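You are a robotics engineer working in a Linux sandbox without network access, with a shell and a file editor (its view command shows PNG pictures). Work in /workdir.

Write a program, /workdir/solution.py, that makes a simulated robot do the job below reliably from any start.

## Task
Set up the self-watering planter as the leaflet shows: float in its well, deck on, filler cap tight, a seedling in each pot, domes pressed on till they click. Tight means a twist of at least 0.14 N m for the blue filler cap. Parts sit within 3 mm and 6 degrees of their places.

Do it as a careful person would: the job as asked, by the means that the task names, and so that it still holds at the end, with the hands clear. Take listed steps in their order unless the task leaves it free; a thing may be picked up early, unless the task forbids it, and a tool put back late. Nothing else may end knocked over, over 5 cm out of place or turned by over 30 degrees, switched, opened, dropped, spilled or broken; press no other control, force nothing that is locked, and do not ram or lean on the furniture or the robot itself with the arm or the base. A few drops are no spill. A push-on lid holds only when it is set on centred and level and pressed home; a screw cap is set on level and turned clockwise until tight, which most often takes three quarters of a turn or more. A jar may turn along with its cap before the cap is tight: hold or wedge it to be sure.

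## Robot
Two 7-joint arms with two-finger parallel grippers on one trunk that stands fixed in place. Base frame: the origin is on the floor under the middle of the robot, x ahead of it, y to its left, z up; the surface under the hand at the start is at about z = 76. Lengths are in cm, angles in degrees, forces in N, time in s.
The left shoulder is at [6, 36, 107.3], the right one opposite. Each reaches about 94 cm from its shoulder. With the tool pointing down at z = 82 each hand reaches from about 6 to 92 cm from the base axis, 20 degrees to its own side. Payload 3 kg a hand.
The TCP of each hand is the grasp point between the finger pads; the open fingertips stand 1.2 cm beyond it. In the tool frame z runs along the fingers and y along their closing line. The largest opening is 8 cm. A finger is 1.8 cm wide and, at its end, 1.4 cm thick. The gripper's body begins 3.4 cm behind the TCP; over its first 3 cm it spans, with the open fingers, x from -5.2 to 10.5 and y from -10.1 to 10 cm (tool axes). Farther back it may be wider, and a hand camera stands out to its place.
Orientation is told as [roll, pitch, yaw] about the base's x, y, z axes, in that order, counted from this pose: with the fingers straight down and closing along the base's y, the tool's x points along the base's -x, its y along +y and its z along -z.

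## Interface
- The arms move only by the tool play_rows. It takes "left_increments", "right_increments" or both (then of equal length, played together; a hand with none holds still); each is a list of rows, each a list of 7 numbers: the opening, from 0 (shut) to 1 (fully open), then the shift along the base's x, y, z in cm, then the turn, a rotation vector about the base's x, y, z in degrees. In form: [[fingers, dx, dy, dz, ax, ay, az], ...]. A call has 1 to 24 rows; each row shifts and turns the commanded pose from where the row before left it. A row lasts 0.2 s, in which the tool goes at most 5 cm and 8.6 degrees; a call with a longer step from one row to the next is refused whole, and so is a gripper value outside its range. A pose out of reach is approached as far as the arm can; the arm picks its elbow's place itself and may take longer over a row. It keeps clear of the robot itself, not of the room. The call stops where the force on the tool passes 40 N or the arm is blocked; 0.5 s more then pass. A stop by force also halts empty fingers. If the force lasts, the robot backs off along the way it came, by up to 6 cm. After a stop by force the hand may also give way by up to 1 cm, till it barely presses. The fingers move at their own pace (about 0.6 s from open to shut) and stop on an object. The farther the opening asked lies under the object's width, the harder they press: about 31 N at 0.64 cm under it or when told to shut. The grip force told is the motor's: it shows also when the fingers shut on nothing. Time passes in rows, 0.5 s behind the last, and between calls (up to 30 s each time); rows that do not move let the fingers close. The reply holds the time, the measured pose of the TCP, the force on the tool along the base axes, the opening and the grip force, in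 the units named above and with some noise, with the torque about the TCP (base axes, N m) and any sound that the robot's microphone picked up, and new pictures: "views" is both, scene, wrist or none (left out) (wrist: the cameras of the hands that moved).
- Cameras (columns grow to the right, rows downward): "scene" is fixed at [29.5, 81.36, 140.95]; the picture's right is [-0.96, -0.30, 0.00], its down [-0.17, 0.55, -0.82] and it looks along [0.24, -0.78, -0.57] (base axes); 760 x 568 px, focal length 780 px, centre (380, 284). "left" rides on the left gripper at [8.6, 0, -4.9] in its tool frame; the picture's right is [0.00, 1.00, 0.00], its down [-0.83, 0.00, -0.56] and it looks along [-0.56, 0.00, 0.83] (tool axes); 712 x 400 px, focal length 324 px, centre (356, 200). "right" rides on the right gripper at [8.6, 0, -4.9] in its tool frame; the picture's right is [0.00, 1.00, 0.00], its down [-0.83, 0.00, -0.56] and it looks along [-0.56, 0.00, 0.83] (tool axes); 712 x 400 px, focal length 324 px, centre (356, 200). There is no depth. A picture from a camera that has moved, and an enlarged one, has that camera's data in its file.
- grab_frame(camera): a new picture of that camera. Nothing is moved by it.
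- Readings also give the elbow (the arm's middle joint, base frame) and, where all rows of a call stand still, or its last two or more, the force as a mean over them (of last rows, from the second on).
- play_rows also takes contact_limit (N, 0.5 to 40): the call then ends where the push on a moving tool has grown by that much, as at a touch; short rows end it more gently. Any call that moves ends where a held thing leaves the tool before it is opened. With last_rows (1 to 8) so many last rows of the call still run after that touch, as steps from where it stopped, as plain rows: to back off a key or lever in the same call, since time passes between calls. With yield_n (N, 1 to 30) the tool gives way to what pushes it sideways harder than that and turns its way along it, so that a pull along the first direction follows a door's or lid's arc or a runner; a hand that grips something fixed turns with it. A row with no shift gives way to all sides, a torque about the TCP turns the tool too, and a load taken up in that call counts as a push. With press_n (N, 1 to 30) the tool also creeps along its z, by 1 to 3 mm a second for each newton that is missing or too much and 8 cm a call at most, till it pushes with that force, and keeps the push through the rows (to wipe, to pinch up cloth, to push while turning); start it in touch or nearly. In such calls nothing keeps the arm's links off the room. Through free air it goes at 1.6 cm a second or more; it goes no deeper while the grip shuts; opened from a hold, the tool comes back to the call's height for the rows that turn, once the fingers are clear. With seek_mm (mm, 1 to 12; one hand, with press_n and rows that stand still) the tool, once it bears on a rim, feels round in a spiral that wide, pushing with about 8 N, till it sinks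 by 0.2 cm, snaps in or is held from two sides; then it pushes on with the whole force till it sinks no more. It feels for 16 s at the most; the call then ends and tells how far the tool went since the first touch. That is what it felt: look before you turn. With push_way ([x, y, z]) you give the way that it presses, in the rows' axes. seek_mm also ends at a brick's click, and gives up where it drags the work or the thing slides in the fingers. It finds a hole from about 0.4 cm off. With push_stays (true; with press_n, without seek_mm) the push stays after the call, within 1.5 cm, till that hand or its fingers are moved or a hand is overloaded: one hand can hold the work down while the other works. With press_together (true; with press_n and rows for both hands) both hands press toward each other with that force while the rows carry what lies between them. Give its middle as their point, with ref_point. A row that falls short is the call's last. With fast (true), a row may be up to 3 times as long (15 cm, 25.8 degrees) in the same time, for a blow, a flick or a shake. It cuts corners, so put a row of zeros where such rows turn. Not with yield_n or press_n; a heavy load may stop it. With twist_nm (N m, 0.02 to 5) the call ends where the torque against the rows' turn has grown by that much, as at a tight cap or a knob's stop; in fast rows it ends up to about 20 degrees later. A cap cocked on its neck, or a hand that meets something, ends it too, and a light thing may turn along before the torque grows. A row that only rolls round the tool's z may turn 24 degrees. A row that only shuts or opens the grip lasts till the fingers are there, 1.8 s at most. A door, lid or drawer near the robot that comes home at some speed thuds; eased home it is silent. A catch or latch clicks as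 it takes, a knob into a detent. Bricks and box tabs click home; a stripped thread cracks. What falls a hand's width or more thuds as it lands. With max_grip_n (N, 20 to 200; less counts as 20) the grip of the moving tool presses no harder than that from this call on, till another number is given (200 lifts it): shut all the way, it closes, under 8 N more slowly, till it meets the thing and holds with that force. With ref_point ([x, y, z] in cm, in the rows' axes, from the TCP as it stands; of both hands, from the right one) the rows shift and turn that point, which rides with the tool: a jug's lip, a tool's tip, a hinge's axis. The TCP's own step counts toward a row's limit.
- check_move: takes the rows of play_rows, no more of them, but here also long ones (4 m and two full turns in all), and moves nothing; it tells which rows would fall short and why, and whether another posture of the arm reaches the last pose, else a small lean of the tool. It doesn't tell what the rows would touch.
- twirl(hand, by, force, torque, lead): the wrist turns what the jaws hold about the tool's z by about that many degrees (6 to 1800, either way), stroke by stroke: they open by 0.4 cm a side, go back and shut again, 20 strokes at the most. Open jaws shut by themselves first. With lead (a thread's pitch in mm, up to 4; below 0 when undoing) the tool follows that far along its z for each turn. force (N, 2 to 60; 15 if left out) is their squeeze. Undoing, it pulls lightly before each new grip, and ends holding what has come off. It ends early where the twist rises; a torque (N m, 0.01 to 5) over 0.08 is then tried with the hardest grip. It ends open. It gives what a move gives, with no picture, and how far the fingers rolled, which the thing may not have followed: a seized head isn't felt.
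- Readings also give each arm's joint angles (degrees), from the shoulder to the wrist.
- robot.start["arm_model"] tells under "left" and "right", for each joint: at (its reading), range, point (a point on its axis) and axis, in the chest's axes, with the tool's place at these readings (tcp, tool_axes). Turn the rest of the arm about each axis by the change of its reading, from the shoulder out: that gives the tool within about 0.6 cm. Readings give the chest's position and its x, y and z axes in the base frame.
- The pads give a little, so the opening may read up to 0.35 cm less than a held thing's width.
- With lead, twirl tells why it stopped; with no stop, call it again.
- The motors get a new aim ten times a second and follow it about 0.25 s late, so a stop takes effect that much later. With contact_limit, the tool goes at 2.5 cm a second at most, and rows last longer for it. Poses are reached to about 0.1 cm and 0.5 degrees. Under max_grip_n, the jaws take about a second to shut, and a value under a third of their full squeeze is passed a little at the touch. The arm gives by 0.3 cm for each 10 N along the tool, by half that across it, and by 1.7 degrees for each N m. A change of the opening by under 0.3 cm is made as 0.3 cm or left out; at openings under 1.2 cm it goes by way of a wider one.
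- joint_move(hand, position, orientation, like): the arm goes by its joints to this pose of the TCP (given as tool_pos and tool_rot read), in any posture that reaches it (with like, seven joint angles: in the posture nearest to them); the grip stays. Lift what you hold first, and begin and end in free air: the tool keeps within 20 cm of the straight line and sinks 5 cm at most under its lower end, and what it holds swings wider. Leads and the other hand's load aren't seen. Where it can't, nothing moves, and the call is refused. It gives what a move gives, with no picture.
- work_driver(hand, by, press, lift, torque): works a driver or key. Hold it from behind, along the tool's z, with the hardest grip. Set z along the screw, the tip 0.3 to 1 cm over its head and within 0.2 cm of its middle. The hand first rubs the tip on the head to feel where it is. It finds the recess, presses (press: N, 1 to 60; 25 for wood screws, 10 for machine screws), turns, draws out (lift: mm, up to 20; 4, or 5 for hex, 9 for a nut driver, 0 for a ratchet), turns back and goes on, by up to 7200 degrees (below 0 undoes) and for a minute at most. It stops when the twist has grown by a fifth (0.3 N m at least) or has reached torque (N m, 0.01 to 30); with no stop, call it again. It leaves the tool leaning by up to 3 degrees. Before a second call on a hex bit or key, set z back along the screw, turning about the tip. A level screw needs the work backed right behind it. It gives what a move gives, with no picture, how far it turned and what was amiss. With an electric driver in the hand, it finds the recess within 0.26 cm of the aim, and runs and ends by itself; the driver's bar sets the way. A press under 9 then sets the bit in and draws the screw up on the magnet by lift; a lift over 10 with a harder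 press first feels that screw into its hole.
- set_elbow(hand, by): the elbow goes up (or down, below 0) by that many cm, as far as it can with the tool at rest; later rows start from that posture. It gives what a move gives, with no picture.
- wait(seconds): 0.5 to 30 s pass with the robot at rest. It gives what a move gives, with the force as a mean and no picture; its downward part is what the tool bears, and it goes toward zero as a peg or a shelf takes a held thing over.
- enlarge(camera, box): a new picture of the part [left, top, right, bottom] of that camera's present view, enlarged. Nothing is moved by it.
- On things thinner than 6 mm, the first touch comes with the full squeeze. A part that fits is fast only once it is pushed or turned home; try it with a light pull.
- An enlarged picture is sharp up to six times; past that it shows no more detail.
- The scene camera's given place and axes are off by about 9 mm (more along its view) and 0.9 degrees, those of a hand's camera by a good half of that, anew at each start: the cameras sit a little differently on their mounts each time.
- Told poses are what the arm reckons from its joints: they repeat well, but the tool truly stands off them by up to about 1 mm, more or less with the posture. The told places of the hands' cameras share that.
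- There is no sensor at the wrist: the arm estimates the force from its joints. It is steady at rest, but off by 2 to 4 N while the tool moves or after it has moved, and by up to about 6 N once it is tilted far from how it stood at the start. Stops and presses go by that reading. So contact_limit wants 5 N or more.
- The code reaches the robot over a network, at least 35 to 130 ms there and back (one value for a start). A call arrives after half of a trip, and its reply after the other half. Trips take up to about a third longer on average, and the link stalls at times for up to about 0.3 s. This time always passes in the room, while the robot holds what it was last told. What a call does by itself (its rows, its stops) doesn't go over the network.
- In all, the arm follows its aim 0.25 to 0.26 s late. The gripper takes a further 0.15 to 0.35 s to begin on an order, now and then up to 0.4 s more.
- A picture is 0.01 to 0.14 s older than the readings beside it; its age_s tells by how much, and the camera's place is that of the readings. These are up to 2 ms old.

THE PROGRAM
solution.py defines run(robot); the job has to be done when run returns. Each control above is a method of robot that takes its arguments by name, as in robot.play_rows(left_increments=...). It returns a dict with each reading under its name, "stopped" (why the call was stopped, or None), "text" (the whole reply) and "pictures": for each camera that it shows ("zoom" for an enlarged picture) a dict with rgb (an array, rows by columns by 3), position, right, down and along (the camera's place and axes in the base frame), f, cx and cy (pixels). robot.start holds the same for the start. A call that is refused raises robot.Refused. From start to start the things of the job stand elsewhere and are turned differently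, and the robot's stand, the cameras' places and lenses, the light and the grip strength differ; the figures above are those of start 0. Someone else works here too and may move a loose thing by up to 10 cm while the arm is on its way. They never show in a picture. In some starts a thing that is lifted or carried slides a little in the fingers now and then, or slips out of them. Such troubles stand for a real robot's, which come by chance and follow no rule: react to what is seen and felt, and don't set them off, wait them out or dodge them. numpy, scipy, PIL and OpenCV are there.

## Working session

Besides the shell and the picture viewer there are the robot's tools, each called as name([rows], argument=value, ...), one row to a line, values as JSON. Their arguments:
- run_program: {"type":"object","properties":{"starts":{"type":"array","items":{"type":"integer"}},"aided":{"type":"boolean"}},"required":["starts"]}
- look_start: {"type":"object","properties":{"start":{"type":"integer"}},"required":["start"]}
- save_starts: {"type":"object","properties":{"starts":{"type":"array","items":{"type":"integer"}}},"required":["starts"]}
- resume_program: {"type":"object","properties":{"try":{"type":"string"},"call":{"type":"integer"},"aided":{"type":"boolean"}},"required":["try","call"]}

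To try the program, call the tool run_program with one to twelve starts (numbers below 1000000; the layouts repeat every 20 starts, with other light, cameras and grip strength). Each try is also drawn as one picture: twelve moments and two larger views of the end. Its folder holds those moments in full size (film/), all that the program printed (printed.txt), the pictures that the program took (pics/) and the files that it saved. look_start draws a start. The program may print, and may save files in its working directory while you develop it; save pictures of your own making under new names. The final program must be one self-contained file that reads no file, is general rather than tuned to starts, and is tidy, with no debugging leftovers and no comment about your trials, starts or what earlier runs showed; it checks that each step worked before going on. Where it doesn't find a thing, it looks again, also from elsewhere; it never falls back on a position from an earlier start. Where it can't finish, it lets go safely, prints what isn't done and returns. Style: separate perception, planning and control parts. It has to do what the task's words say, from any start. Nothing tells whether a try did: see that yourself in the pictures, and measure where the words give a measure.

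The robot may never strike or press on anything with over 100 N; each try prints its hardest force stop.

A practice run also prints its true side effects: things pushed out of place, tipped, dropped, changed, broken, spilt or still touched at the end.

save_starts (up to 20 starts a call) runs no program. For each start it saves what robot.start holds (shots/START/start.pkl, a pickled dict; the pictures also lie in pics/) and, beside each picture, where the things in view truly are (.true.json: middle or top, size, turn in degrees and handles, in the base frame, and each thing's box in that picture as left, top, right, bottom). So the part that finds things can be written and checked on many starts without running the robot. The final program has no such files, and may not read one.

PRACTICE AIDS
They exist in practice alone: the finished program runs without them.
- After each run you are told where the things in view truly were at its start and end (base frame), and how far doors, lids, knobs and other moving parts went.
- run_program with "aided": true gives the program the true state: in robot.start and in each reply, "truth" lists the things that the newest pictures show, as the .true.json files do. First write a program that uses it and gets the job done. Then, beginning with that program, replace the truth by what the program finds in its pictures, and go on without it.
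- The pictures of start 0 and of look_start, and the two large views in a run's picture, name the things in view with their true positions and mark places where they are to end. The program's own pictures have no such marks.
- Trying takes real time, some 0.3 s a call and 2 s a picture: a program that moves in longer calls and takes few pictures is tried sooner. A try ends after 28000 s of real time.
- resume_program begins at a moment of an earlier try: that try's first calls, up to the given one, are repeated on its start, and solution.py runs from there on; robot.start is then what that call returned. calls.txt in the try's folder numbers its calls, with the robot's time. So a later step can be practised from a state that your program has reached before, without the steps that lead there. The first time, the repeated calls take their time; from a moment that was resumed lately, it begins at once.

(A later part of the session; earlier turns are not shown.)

View /workdir/v/scenes1.png

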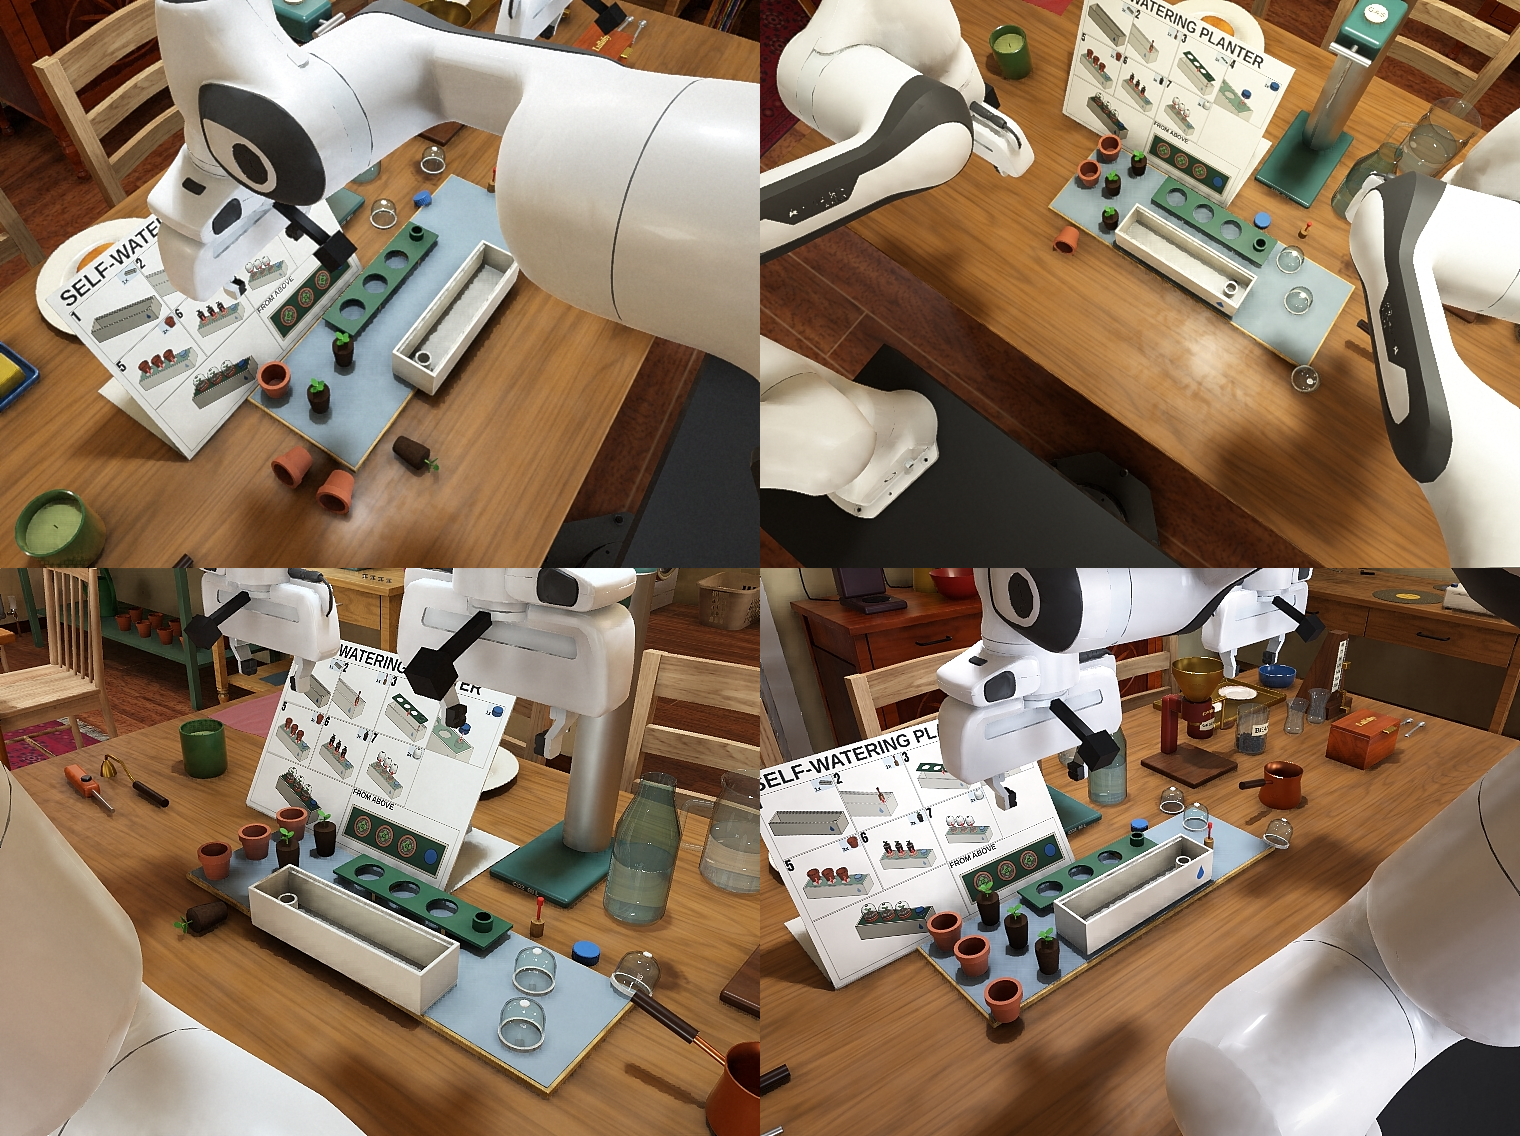

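View /workdir/v/scenes2.png

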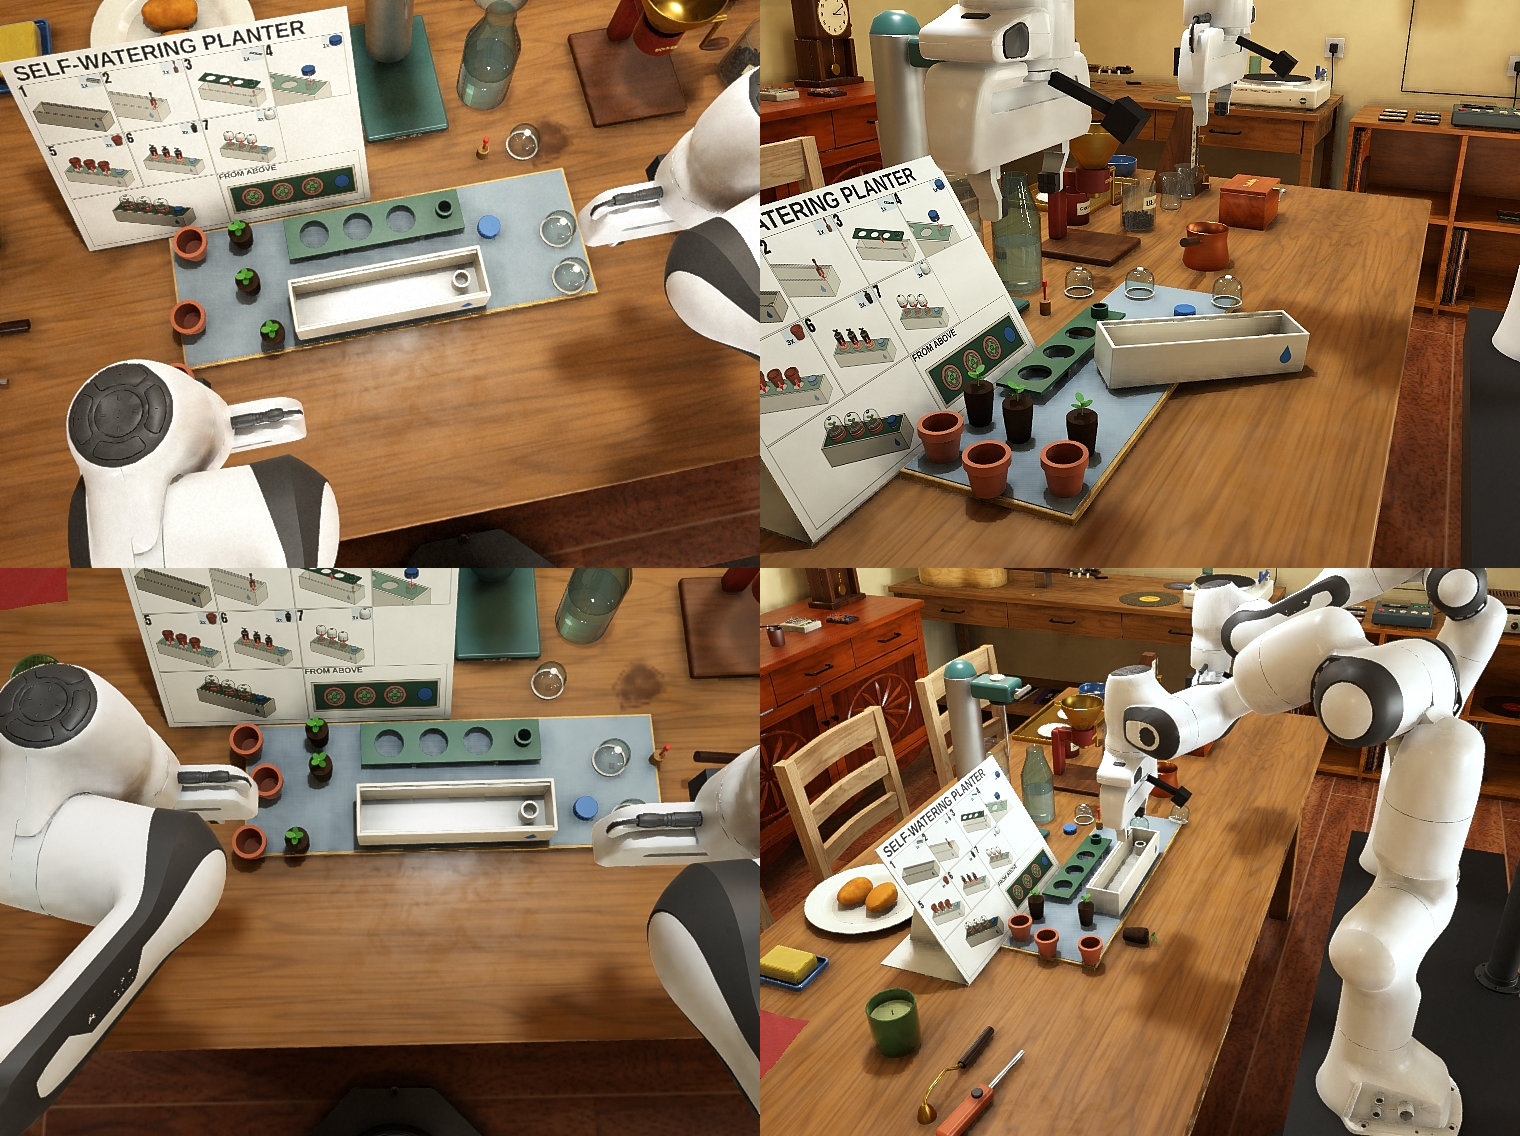

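View /workdir/v/scenes3.png

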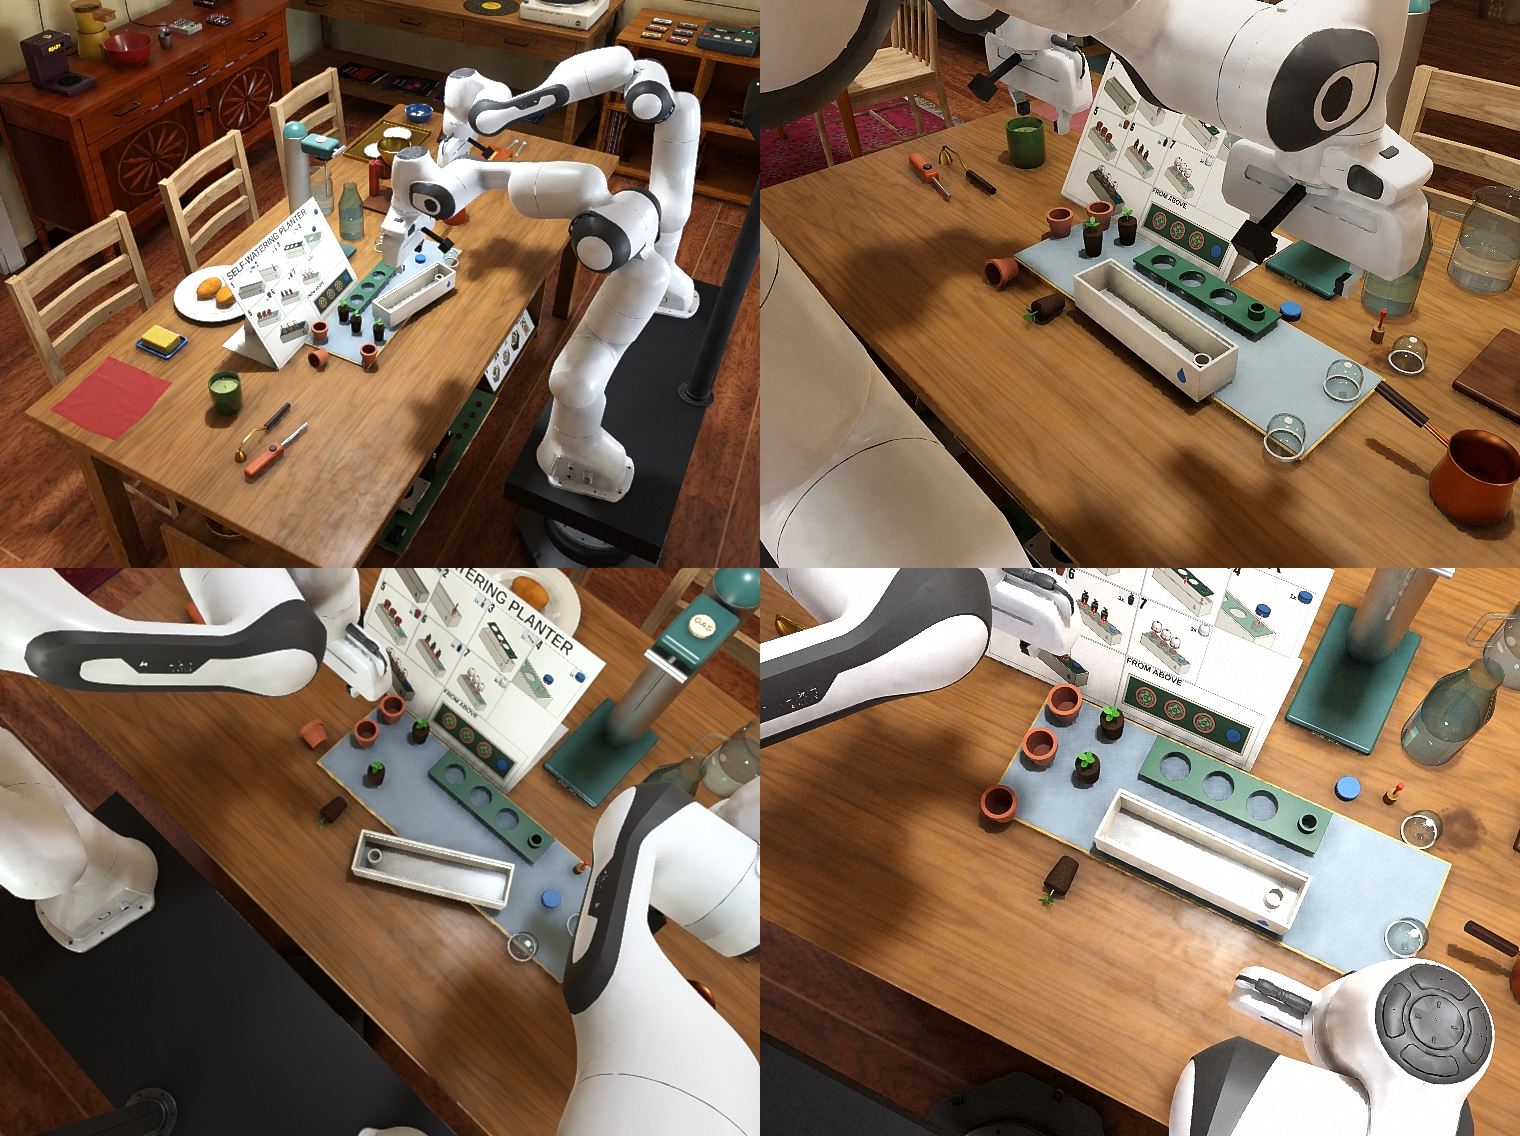

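View /workdir/v/scenes4.png

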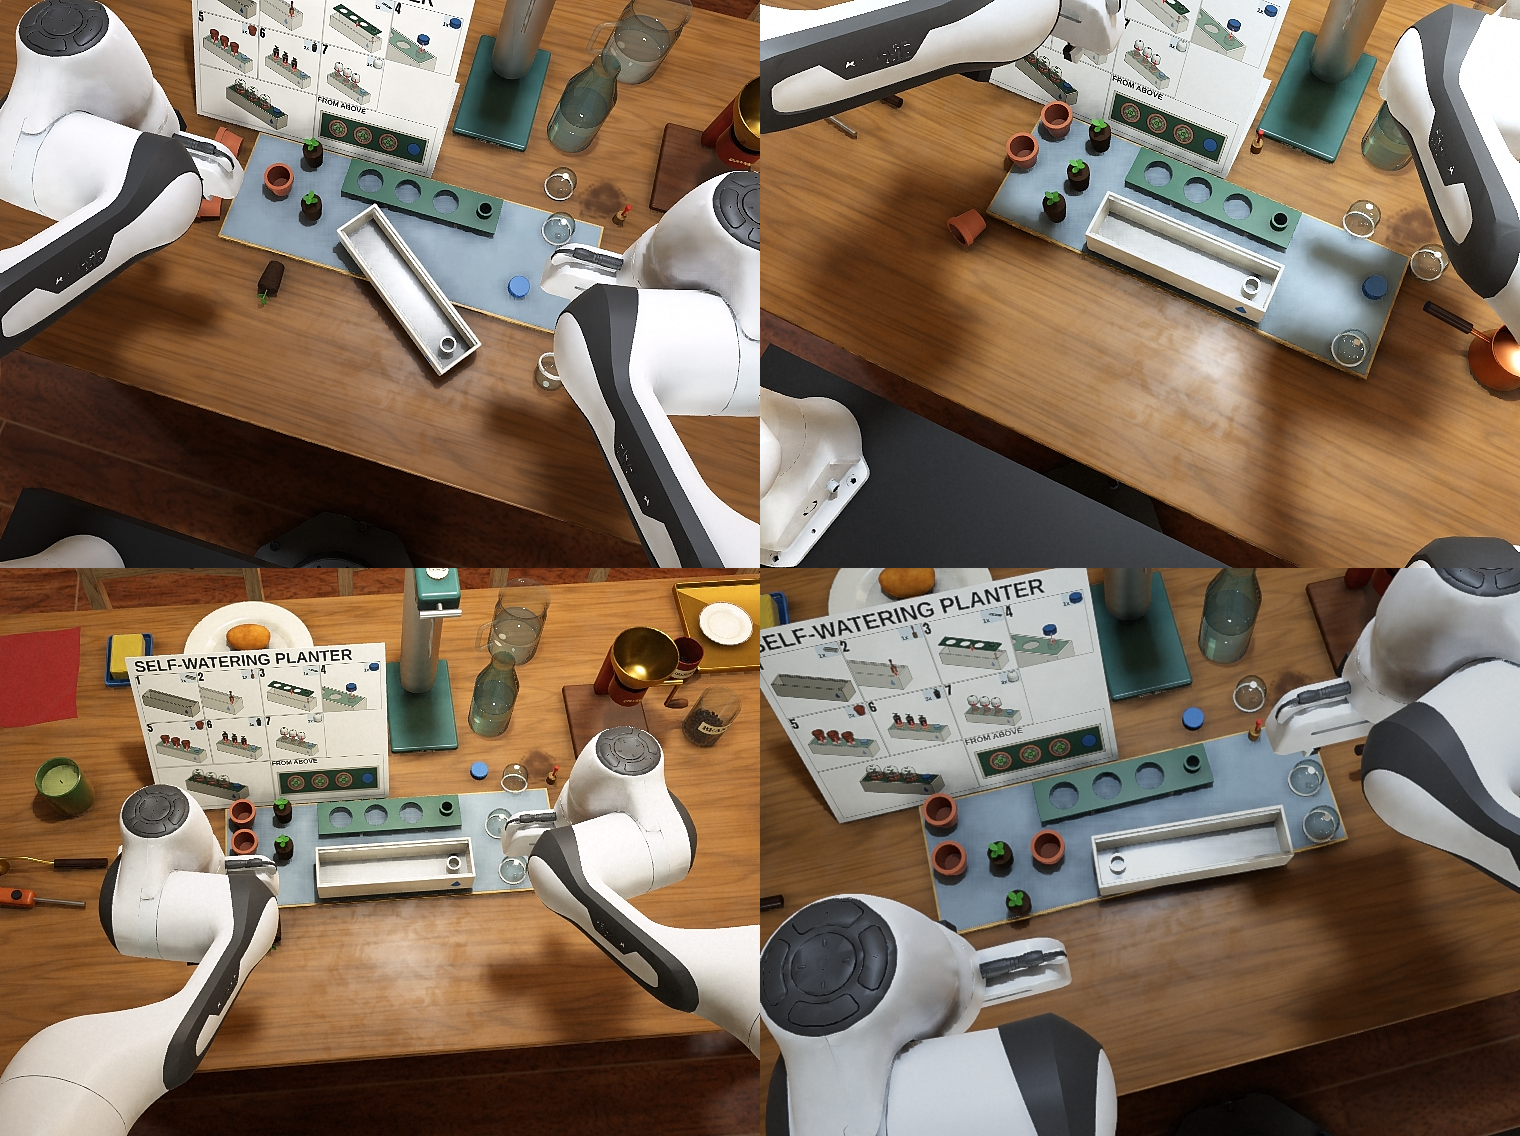

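```bash
cd /workdir; cat > solution.py <<'E'
import numpy as np, time
from PIL import Image
def run(robot):
    print([m for m in dir(robot) if not m.startswith('_')])
    for i,b in enumerate([[0,0,380,284],[20,60,200,195],[190,30,370,165],[40,130,220,265],[200,110,380,245],[400,170,520,320],[160,210,320,360],[460,110,610,310]]):
        t=time.time()
        r=robot.enlarge(camera='scene',box=b)
        p=r['pictures']['zoom']
        print(r.keys(), r.get('time_s'), {k:(v if k!='rgb' else v.shape) for k,v in p.items()}, time.time()-t)
    r=robot.grab_frame(camera='left'); print(r['text']); print(r.keys())
    r=robot.check_move(left_increments=[[1,0,0,-5,0,0,0]]); print(r)
E
```

```text
(no output)
```

run_program(starts=[8], aided=true)

```text
start 8: the program ran to its end; ended at 1 s after 10 calls; force stops 0; side effects: none; picture: runs/002_start8/film.png
truly, at the start (base frame, cm): white planter trough middle [61.3, 10.0, 80.0], turned -90.0 degrees; cork float middle [81.1, -8.5, 78.8], turned 33.0 degrees; green planter deck middle [72.3, 10.0, 79.3], turned -90.0 degrees; small clay pot middle [54.8, 40.7, 78.0], turned 60.0 degrees; basil seedling plug middle [58.6, 26.7, 80.4], turned 96.0 degrees; small clay pot middle [63.0, 37.8, 79.1], turned 115.0 degrees; basil seedling plug middle [66.5, 29.0, 80.4], turned -90.0 degrees; small clay pot middle [73.7, 36.2, 79.1], turned -90.0 degrees; basil seedling plug middle [73.7, 29.0, 80.4], turned -90.0 degrees; clear dome middle [59.3, -16.2, 79.4], turned -90.0 degrees; clear dome middle [66.5, -16.2, 79.4], turned -90.0 degrees; clear dome middle [81.4, -14.9, 78.3], turned -58.0 degrees; blue filler cap middle [68.9, -6.5, 77.8], turned 54.0 degrees; coffee pot middle [67.0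, -31.3, 80.5], turned 90.0 degrees; potting work board middle [66.5, 10.0, 77.1], turned -90.0 degrees; soda bottle middle [92.0, -11.0, 85.7], turned 90.0 degrees
truly, at the end (base frame, cm): white planter trough middle [61.3, 10.0, 80.0], turned -90.0 degrees; cork float middle [81.1, -8.5, 78.8], turned 33.0 degrees; green planter deck middle [72.3, 10.0, 79.3], turned -90.0 degrees; small clay pot middle [54.8, 40.7, 78.0], turned 60.0 degrees; basil seedling plug middle [58.6, 26.7, 80.4], turned 96.0 degrees; small clay pot middle [63.0, 37.8, 79.1], turned 115.0 degrees; basil seedling plug middle [66.5, 29.0, 80.4], turned -90.0 degrees; small clay pot middle [73.7, 36.2, 79.1], turned -90.0 degrees; basil seedling plug middle [73.7, 29.0, 80.4], turned -90.0 degrees; clear dome middle [59.3, -16.2, 79.4], turned -90.0 degrees; clear dome middle [66.5, -16.2, 79.4], turned -90.0 degrees; clear dome middle [81.4, -14.9, 78.3], turned -58.0 degrees; blue filler cap middle [68.9, -6.5, 77.8], turned 54.0 degrees; coffee pot middle [67.0, -31.3, 80.5], turned 90.0 degrees; potting work board middle [66.5, 10.0, 77.1], turned -90.0 degrees; soda bottle middle [92.0, -11.0, 85.7], turned 90.0 degrees
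9647]), 'f': 2121.8, 'cx': -60.2, 'cy': 494.2, 'age_s': 0.078, 'rgb': (568, 760, 3)} 0.5111637115478516
taken
dict_keys(['stopped', 'text', 'taken', 'truth', 'pictures'])
{'stopped': None, 'text': 'every row is in reach', 'every row is in reach': '', 'truth': [{'name': 'white planter trough', 'centre': [61.3, 10.0, 80.0], 'size': [27.0, 7.4, 5.8], 'yaw': -90.0, 'tilt': 0, 'foot_top_z': [77.1, 82.9]}, {'name': 'cork float', 'centre': [81.1, -8.5, 78.8], 'size': [1.7, 1.7, 5.6], 'yaw': 33.0, 'tilt': 0, 'foot_top_z': [76.0, 81.6]}, {'name': 'green planter deck', 'centre': [72.3, 10.0, 79.3], 'size': [25.8, 6.2, 2.1], 'yaw': -90.0, 'tilt': 0, 'foot_top_z': [78.3, 80.4]}, {'name': 'small clay pot', 'centre': [54.8, 40.7, 78.0], 'size': [4.7, 4.5, 4.0], 'yaw': 60.0, 'tilt': 0, 'foot_top_z': [76.0, 80.0]}, {'name': 'basil seedling plug', 'centre': [58.6, 26.7, 80.4], 'size': [3.3, 3.3, 6.6], 'yaw': 96.0, 'tilt': 0, 'foot_top_z': [77.1, 83.7]}, {'name': 'small clay pot', 'centre': [63.0, 37.8, 79.1], 'size': [4.7, 4.5, 4.0], 'yaw': 115.0, 'tilt': 0, 'foot_top_z': [77.1, 81.1]}, {'name': 'basil seedling plug', 'centre': [66.5, 29.0, 80.4], 'size': [3.3, 3.3, 6.6], 'yaw': -90.0, 'tilt': 0, 'foot_top_z': [77.1, 83.7]}, {'name': 'small clay pot', 'centre': [73.7, 36.2, 79.1], 'size': [4.7, 4.5, 4.0], 'yaw': -90.0, 'tilt': 0, 'foot_top_z': [77.1, 81.1]}, {'name': 'basil seedling plug', 'centre': [73.7, 29.0, 80.4], 'size': [3.3, 3.3, 6.6], 'yaw': -90.0, 'tilt': 0, 'foot_top_z': [77.1, 83.7]}, {'name': 'clear dome', 'centre': [59.3, -16.2, 79.4], 'size': [4.8, 4.5, 4.7], 'yaw': -90.0, 'tilt': 0, 'foot_top_z': [77.1, 81.8]}, {'name': 'clear dome', 'centre': [66.5, -16.2, 79.4], 'size': [4.8, 4.5, 4.7], 'yaw': -90.0, 'tilt': 0, 'foot_top_z': [77.1, 81.8]}, {'name': 'clear dome', 'centre':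 [81.4, -14.9, 78.3], 'size': [4.8, 4.5, 4.7], 'yaw': -58.0, 'tilt': 0, 'foot_top_z': [76.0, 80.7]}, {'name': 'blue filler cap', 'centre': [68.9, -6.5, 77.8], 'size': [3.3, 3.3, 1.5], 'yaw': 54.0, 'tilt': 0, 'foot_top_z': [77.1, 78.6]}, {'name': 'coffee pot', 'centre': [67.0, -31.3, 80.5], 'size': [17.9, 8.5, 9.0], 'yaw': 90.0, 'tilt': 0, 'foot_top_z': [76.0, 85.0], 'handles': [[67.0, -26.0, 83.4]]}, {'name': 'potting work board', 'centre': [66.5, 10.0, 77.1], 'size': [60.0, 20.0, 2.3], 'yaw': -90.0, 'tilt': 0, 'foot_top_z': [76.0, 78.3]}, {'name': 'soda bottle', 'centre': [92.0, -11.0, 85.7], 'size': [8.0, 7.8, 19.5], 'yaw': 90.0, 'tilt': 0, 'foot_top_z': [76.0, 95.5]}], 'pictures': {}}
```

```bash
cd /workdir; ls -R runs | head -60; head -c 1500 runs/002_start8/printed.txt; cat runs/002_start8/calls.txt
```

```text
runs:
002_start8

runs/002_start8:
calls.txt
film
film.png
pics
printed.txt
solution.py

runs/002_start8/film:
00_0s.png
01_0s.png
02_0s.png
03_0s.png
04_0s.png
05_0s.png
06_1s.png
07_1s.png
08_1s.png
09_1s.png
10_1s.png
11_1s.png

runs/002_start8/pics:
000_left.json
000_left.png
000_right.json
000_right.png
000_scene.json
000_scene.png
001_zoom.json
001_zoom.png
002_zoom.json
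002_zoom.png
003_zoom.json
003_zoom.png
004_zoom.json
004_zoom.png
005_zoom.json
005_zoom.png
006_zoom.json
006_zoom.png
007_zoom.json
007_zoom.png
008_zoom.json
008_zoom.png
009_left.json
009_left.png
['Refused', 'start']
dict_keys(['stopped', 'text', '2.00 times; it has an f, cx and cy of its own', 'truth', 'pictures']) None {'position': array([ 35.14,  16.24, 181.29]), 'right': array([-0.1993, -0.9799,  0.    ]), 'down': array([-0.9453,  0.1923, -0.2634]), 'along': array([ 0.2581, -0.0525, -0.9647]), 'f': 1494.2, 'cx': 760.0, 'cy': 568.0, 'age_s': 0.086, 'rgb': (568, 760, 3)} 0.8919346332550049
dict_keys(['stopped', 'text', '4.21 times; it has an f, cx and cy of its own', 'truth', 'pictures']) None {'position': array([ 35.14,  16.24, 181.29]), 'right': array([-0.1993, -0.9799,  0.    ]), 'down': array([-0.9453,  0.1923, -0.2634]), 'along': array([ 0.2581, -0.0525, -0.9647]), 'f': 3143.4, 'cx': 1516.0, 'cy': 942.5, 'age_s': 0.089, 'rgb': (568, 760, 3)} 0.798316240310669
dict_keys(['stopped', 'text', '4.21 times; it has an f, cx and cy of its own', 'truth', 'pictures']) None {'position': array([ 35.14,  16.24, 181.29]), 'right': array([-0.1993, -0.9799,  0.    ]), 'down': array([-0.9453,  0.1923, -0.2634]), 'along': array([ 0.2581, -0.0525, -0.9647]), 'f': 3143.4, 'cx': 800.7, 'cy': 1068.7, 'age_s': 0.082, 'rgb': (568, 760, 3)} 0.45029473304748535
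dict_keys(['stopped', 'text', '4.21 times; it has an f, cx and cy of its own', 'truth', 'pictures']) None {'position': array([ 35.14,  16.24, 181.29]), 'right': array([-0.1993, -0.9799,  0.    ]), 'down': array([-0.9453,  0.1923, -0.2634]), 'along': array([ 0.2581, -0.0525, -0.9647]), 'f': 3143.4, 'cx': 1431.9, 'cy': 647.9, 'age_1 0.1 s enlarge
2 0.1 s enlarge
3 0.2 s enlarge
4 0.3 s enlarge
5 0.3 s enlarge
6 0.4 s enlarge
7 0.5 s enlarge
8 0.5 s enlarge
9 0.6 s grab_frame
10 0.6 s check_move
```

```bash
cd /workdir; cat > mont.py <<'E'
import sys
from PIL import Image
def mont(out,files,cols=2,scale=1.0):
    ims=[Image.open(f).convert('RGB') for f in files]
    if scale!=1: ims=[i.resize((int(i.width*scale),int(i.height*scale)),Image.LANCZOS) for i in ims]
    w=max(i.width for i in ims);h=max(i.height for i in ims)
    rows=(len(ims)+cols-1)//cols
    W=Image.new('RGB',(w*cols,h*rows))
    for k,i in enumerate(ims): W.paste(i,((k%cols)*w,(k//cols)*h))
    W.save(out)
if __name__=='__main__':
    mont(sys.argv[1],sys.argv[4:],int(sys.argv[2]),float(sys.argv[3]))
E
P=runs/002_start8/pics; python3 mont.py v/a.png 2 1 $P/00[2-5]_zoom.png;  python3 mont.py v/b.png 2 1 $P/00[1678]_zoom.png
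```

```text
(no output)
```

View /workdir/v/a.png

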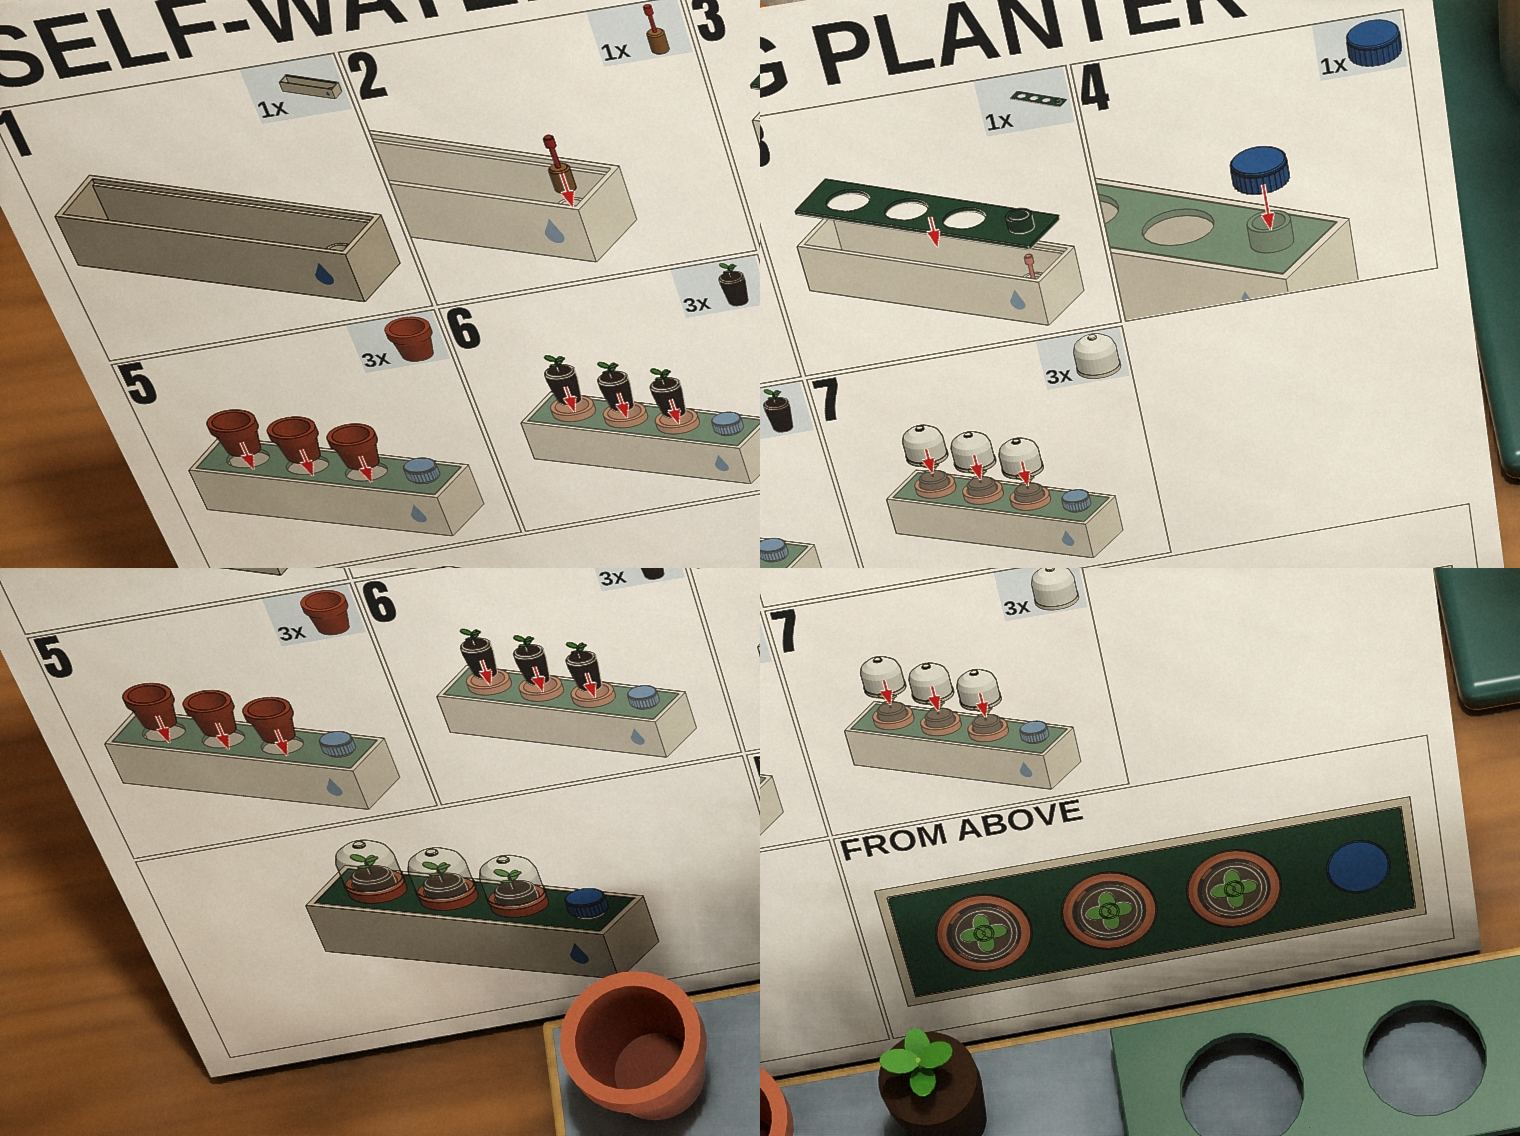

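View /workdir/v/b.png

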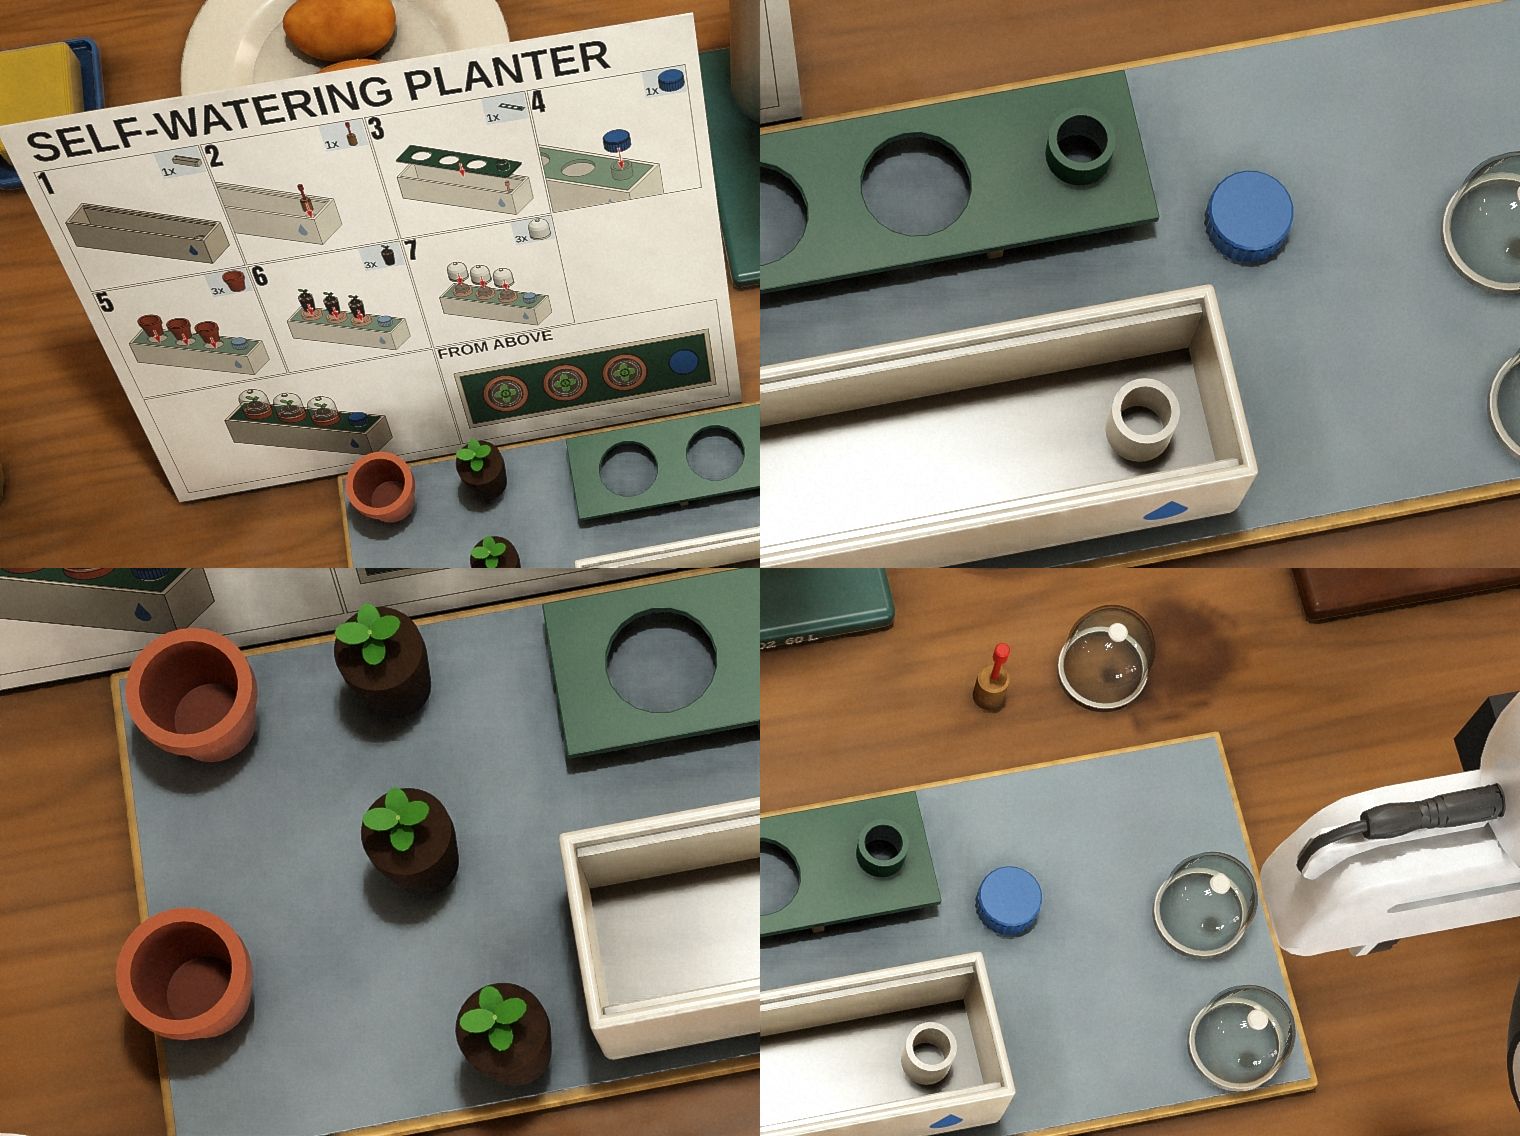

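```bash
cd /workdir; python3 - <<'E'
import pickle,numpy as np
from PIL import Image
np.set_printoptions(precision=4,suppress=True,linewidth=150)
W=Image.new('RGB',(712*2,120*8))
for s in range(20):
    d=pickle.load(open(f'shots/{s}/start.pkl','rb'))
    out=[]
    for k,h in enumerate(['left','right']):
        m=d['arm_model'][h]; R=np.array(m['tool_axes']).T; p=np.array(m['tcp'])+d['chest position']
        c=d['pictures'][h]
        out+= [R.T@(c['position']-p), R.T@c['along'], R.T@c['right']]
        if s<8: W.paste(Image.fromarray(c['rgb'][280:400]),(k*712,s*120))
    if s<10: print(s,*out)
W.save('v/a.png')
E
```

```text
0 [ 8.5415 -0.0681 -4.9374] [-0.5602  0.0022  0.8282] [ 0.0001  1.     -0.0025] [ 8.6895 -0.0083 -5.0509] [-0.5604  0.0023  0.8282] [ 0.0003  1.     -0.0024]
1 [ 8.59   -0.0725 -4.85  ] [-0.5634  0.0011  0.8261] [ 0.0013  1.     -0.0004] [ 8.6495  0.0061 -5.0209] [-0.5634  0.0013  0.8262] [ 0.0015  1.     -0.0006]
2 [ 8.523  -0.0371 -4.9649] [-0.5626 -0.0008  0.8268] [0.0003 1.     0.0013] [ 8.6833  0.0212 -5.0774] [-0.5626 -0.0009  0.8267] [0.0002 1.     0.0012]
3 [ 8.551  -0.0564 -4.9783] [-0.5628 -0.0003  0.8267] [-0.0007  1.     -0.0001] [ 8.7025  0.0154 -5.0856] [-0.5623 -0.0004  0.8269] [-0.001  1.    -0.   ]
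4 [ 8.512  -0.0721 -4.9566] [-0.5613  0.0001  0.8275] [-0.0006  1.     -0.0005] [ 8.6525  0.0268 -5.0457] [-0.5612 -0.      0.8276] [-0.0007  1.     -0.0004]
5 [ 8.5281 -0.0685 -4.9333] [-0.5628 -0.0004  0.8266] [-0.0003  1.      0.0003] [ 8.677   0.0204 -5.0352] [-0.5628 -0.001   0.8266] [-0.0005  1.      0.0007]
6 [ 8.5226 -0.0503 -4.9628] [-0.5612 -0.0005  0.8277] [-0.0012  1.     -0.0002] [ 8.669  -0.0057 -5.0717] [-0.5612 -0.0006  0.8276] [-0.0013  1.     -0.0002]
7 [ 8.4915 -0.0721 -4.9475] [-0.5636 -0.0004  0.826 ] [-0.0006  1.      0.0002] [ 8.667  -0.014  -5.0652] [-0.5638 -0.0009  0.8259] [-0.0008  1.      0.0005]
8 [ 8.521  -0.0621 -4.9483] [-0.562   0.0003  0.8271] [0.0009 1.     0.0002] [ 8.6756 -0.0018 -5.0405] [-0.5621  0.0002  0.8271] [0.0008 1.     0.0003]
9 [ 8.5119 -0.0699 -4.9366] [-0.5616 -0.0005  0.8273] [0.0009 1.     0.0013] [ 8.654   0.0091 -5.0431] [-0.5615 -0.0007  0.8275] [0.0009 1.     0.0015]
```

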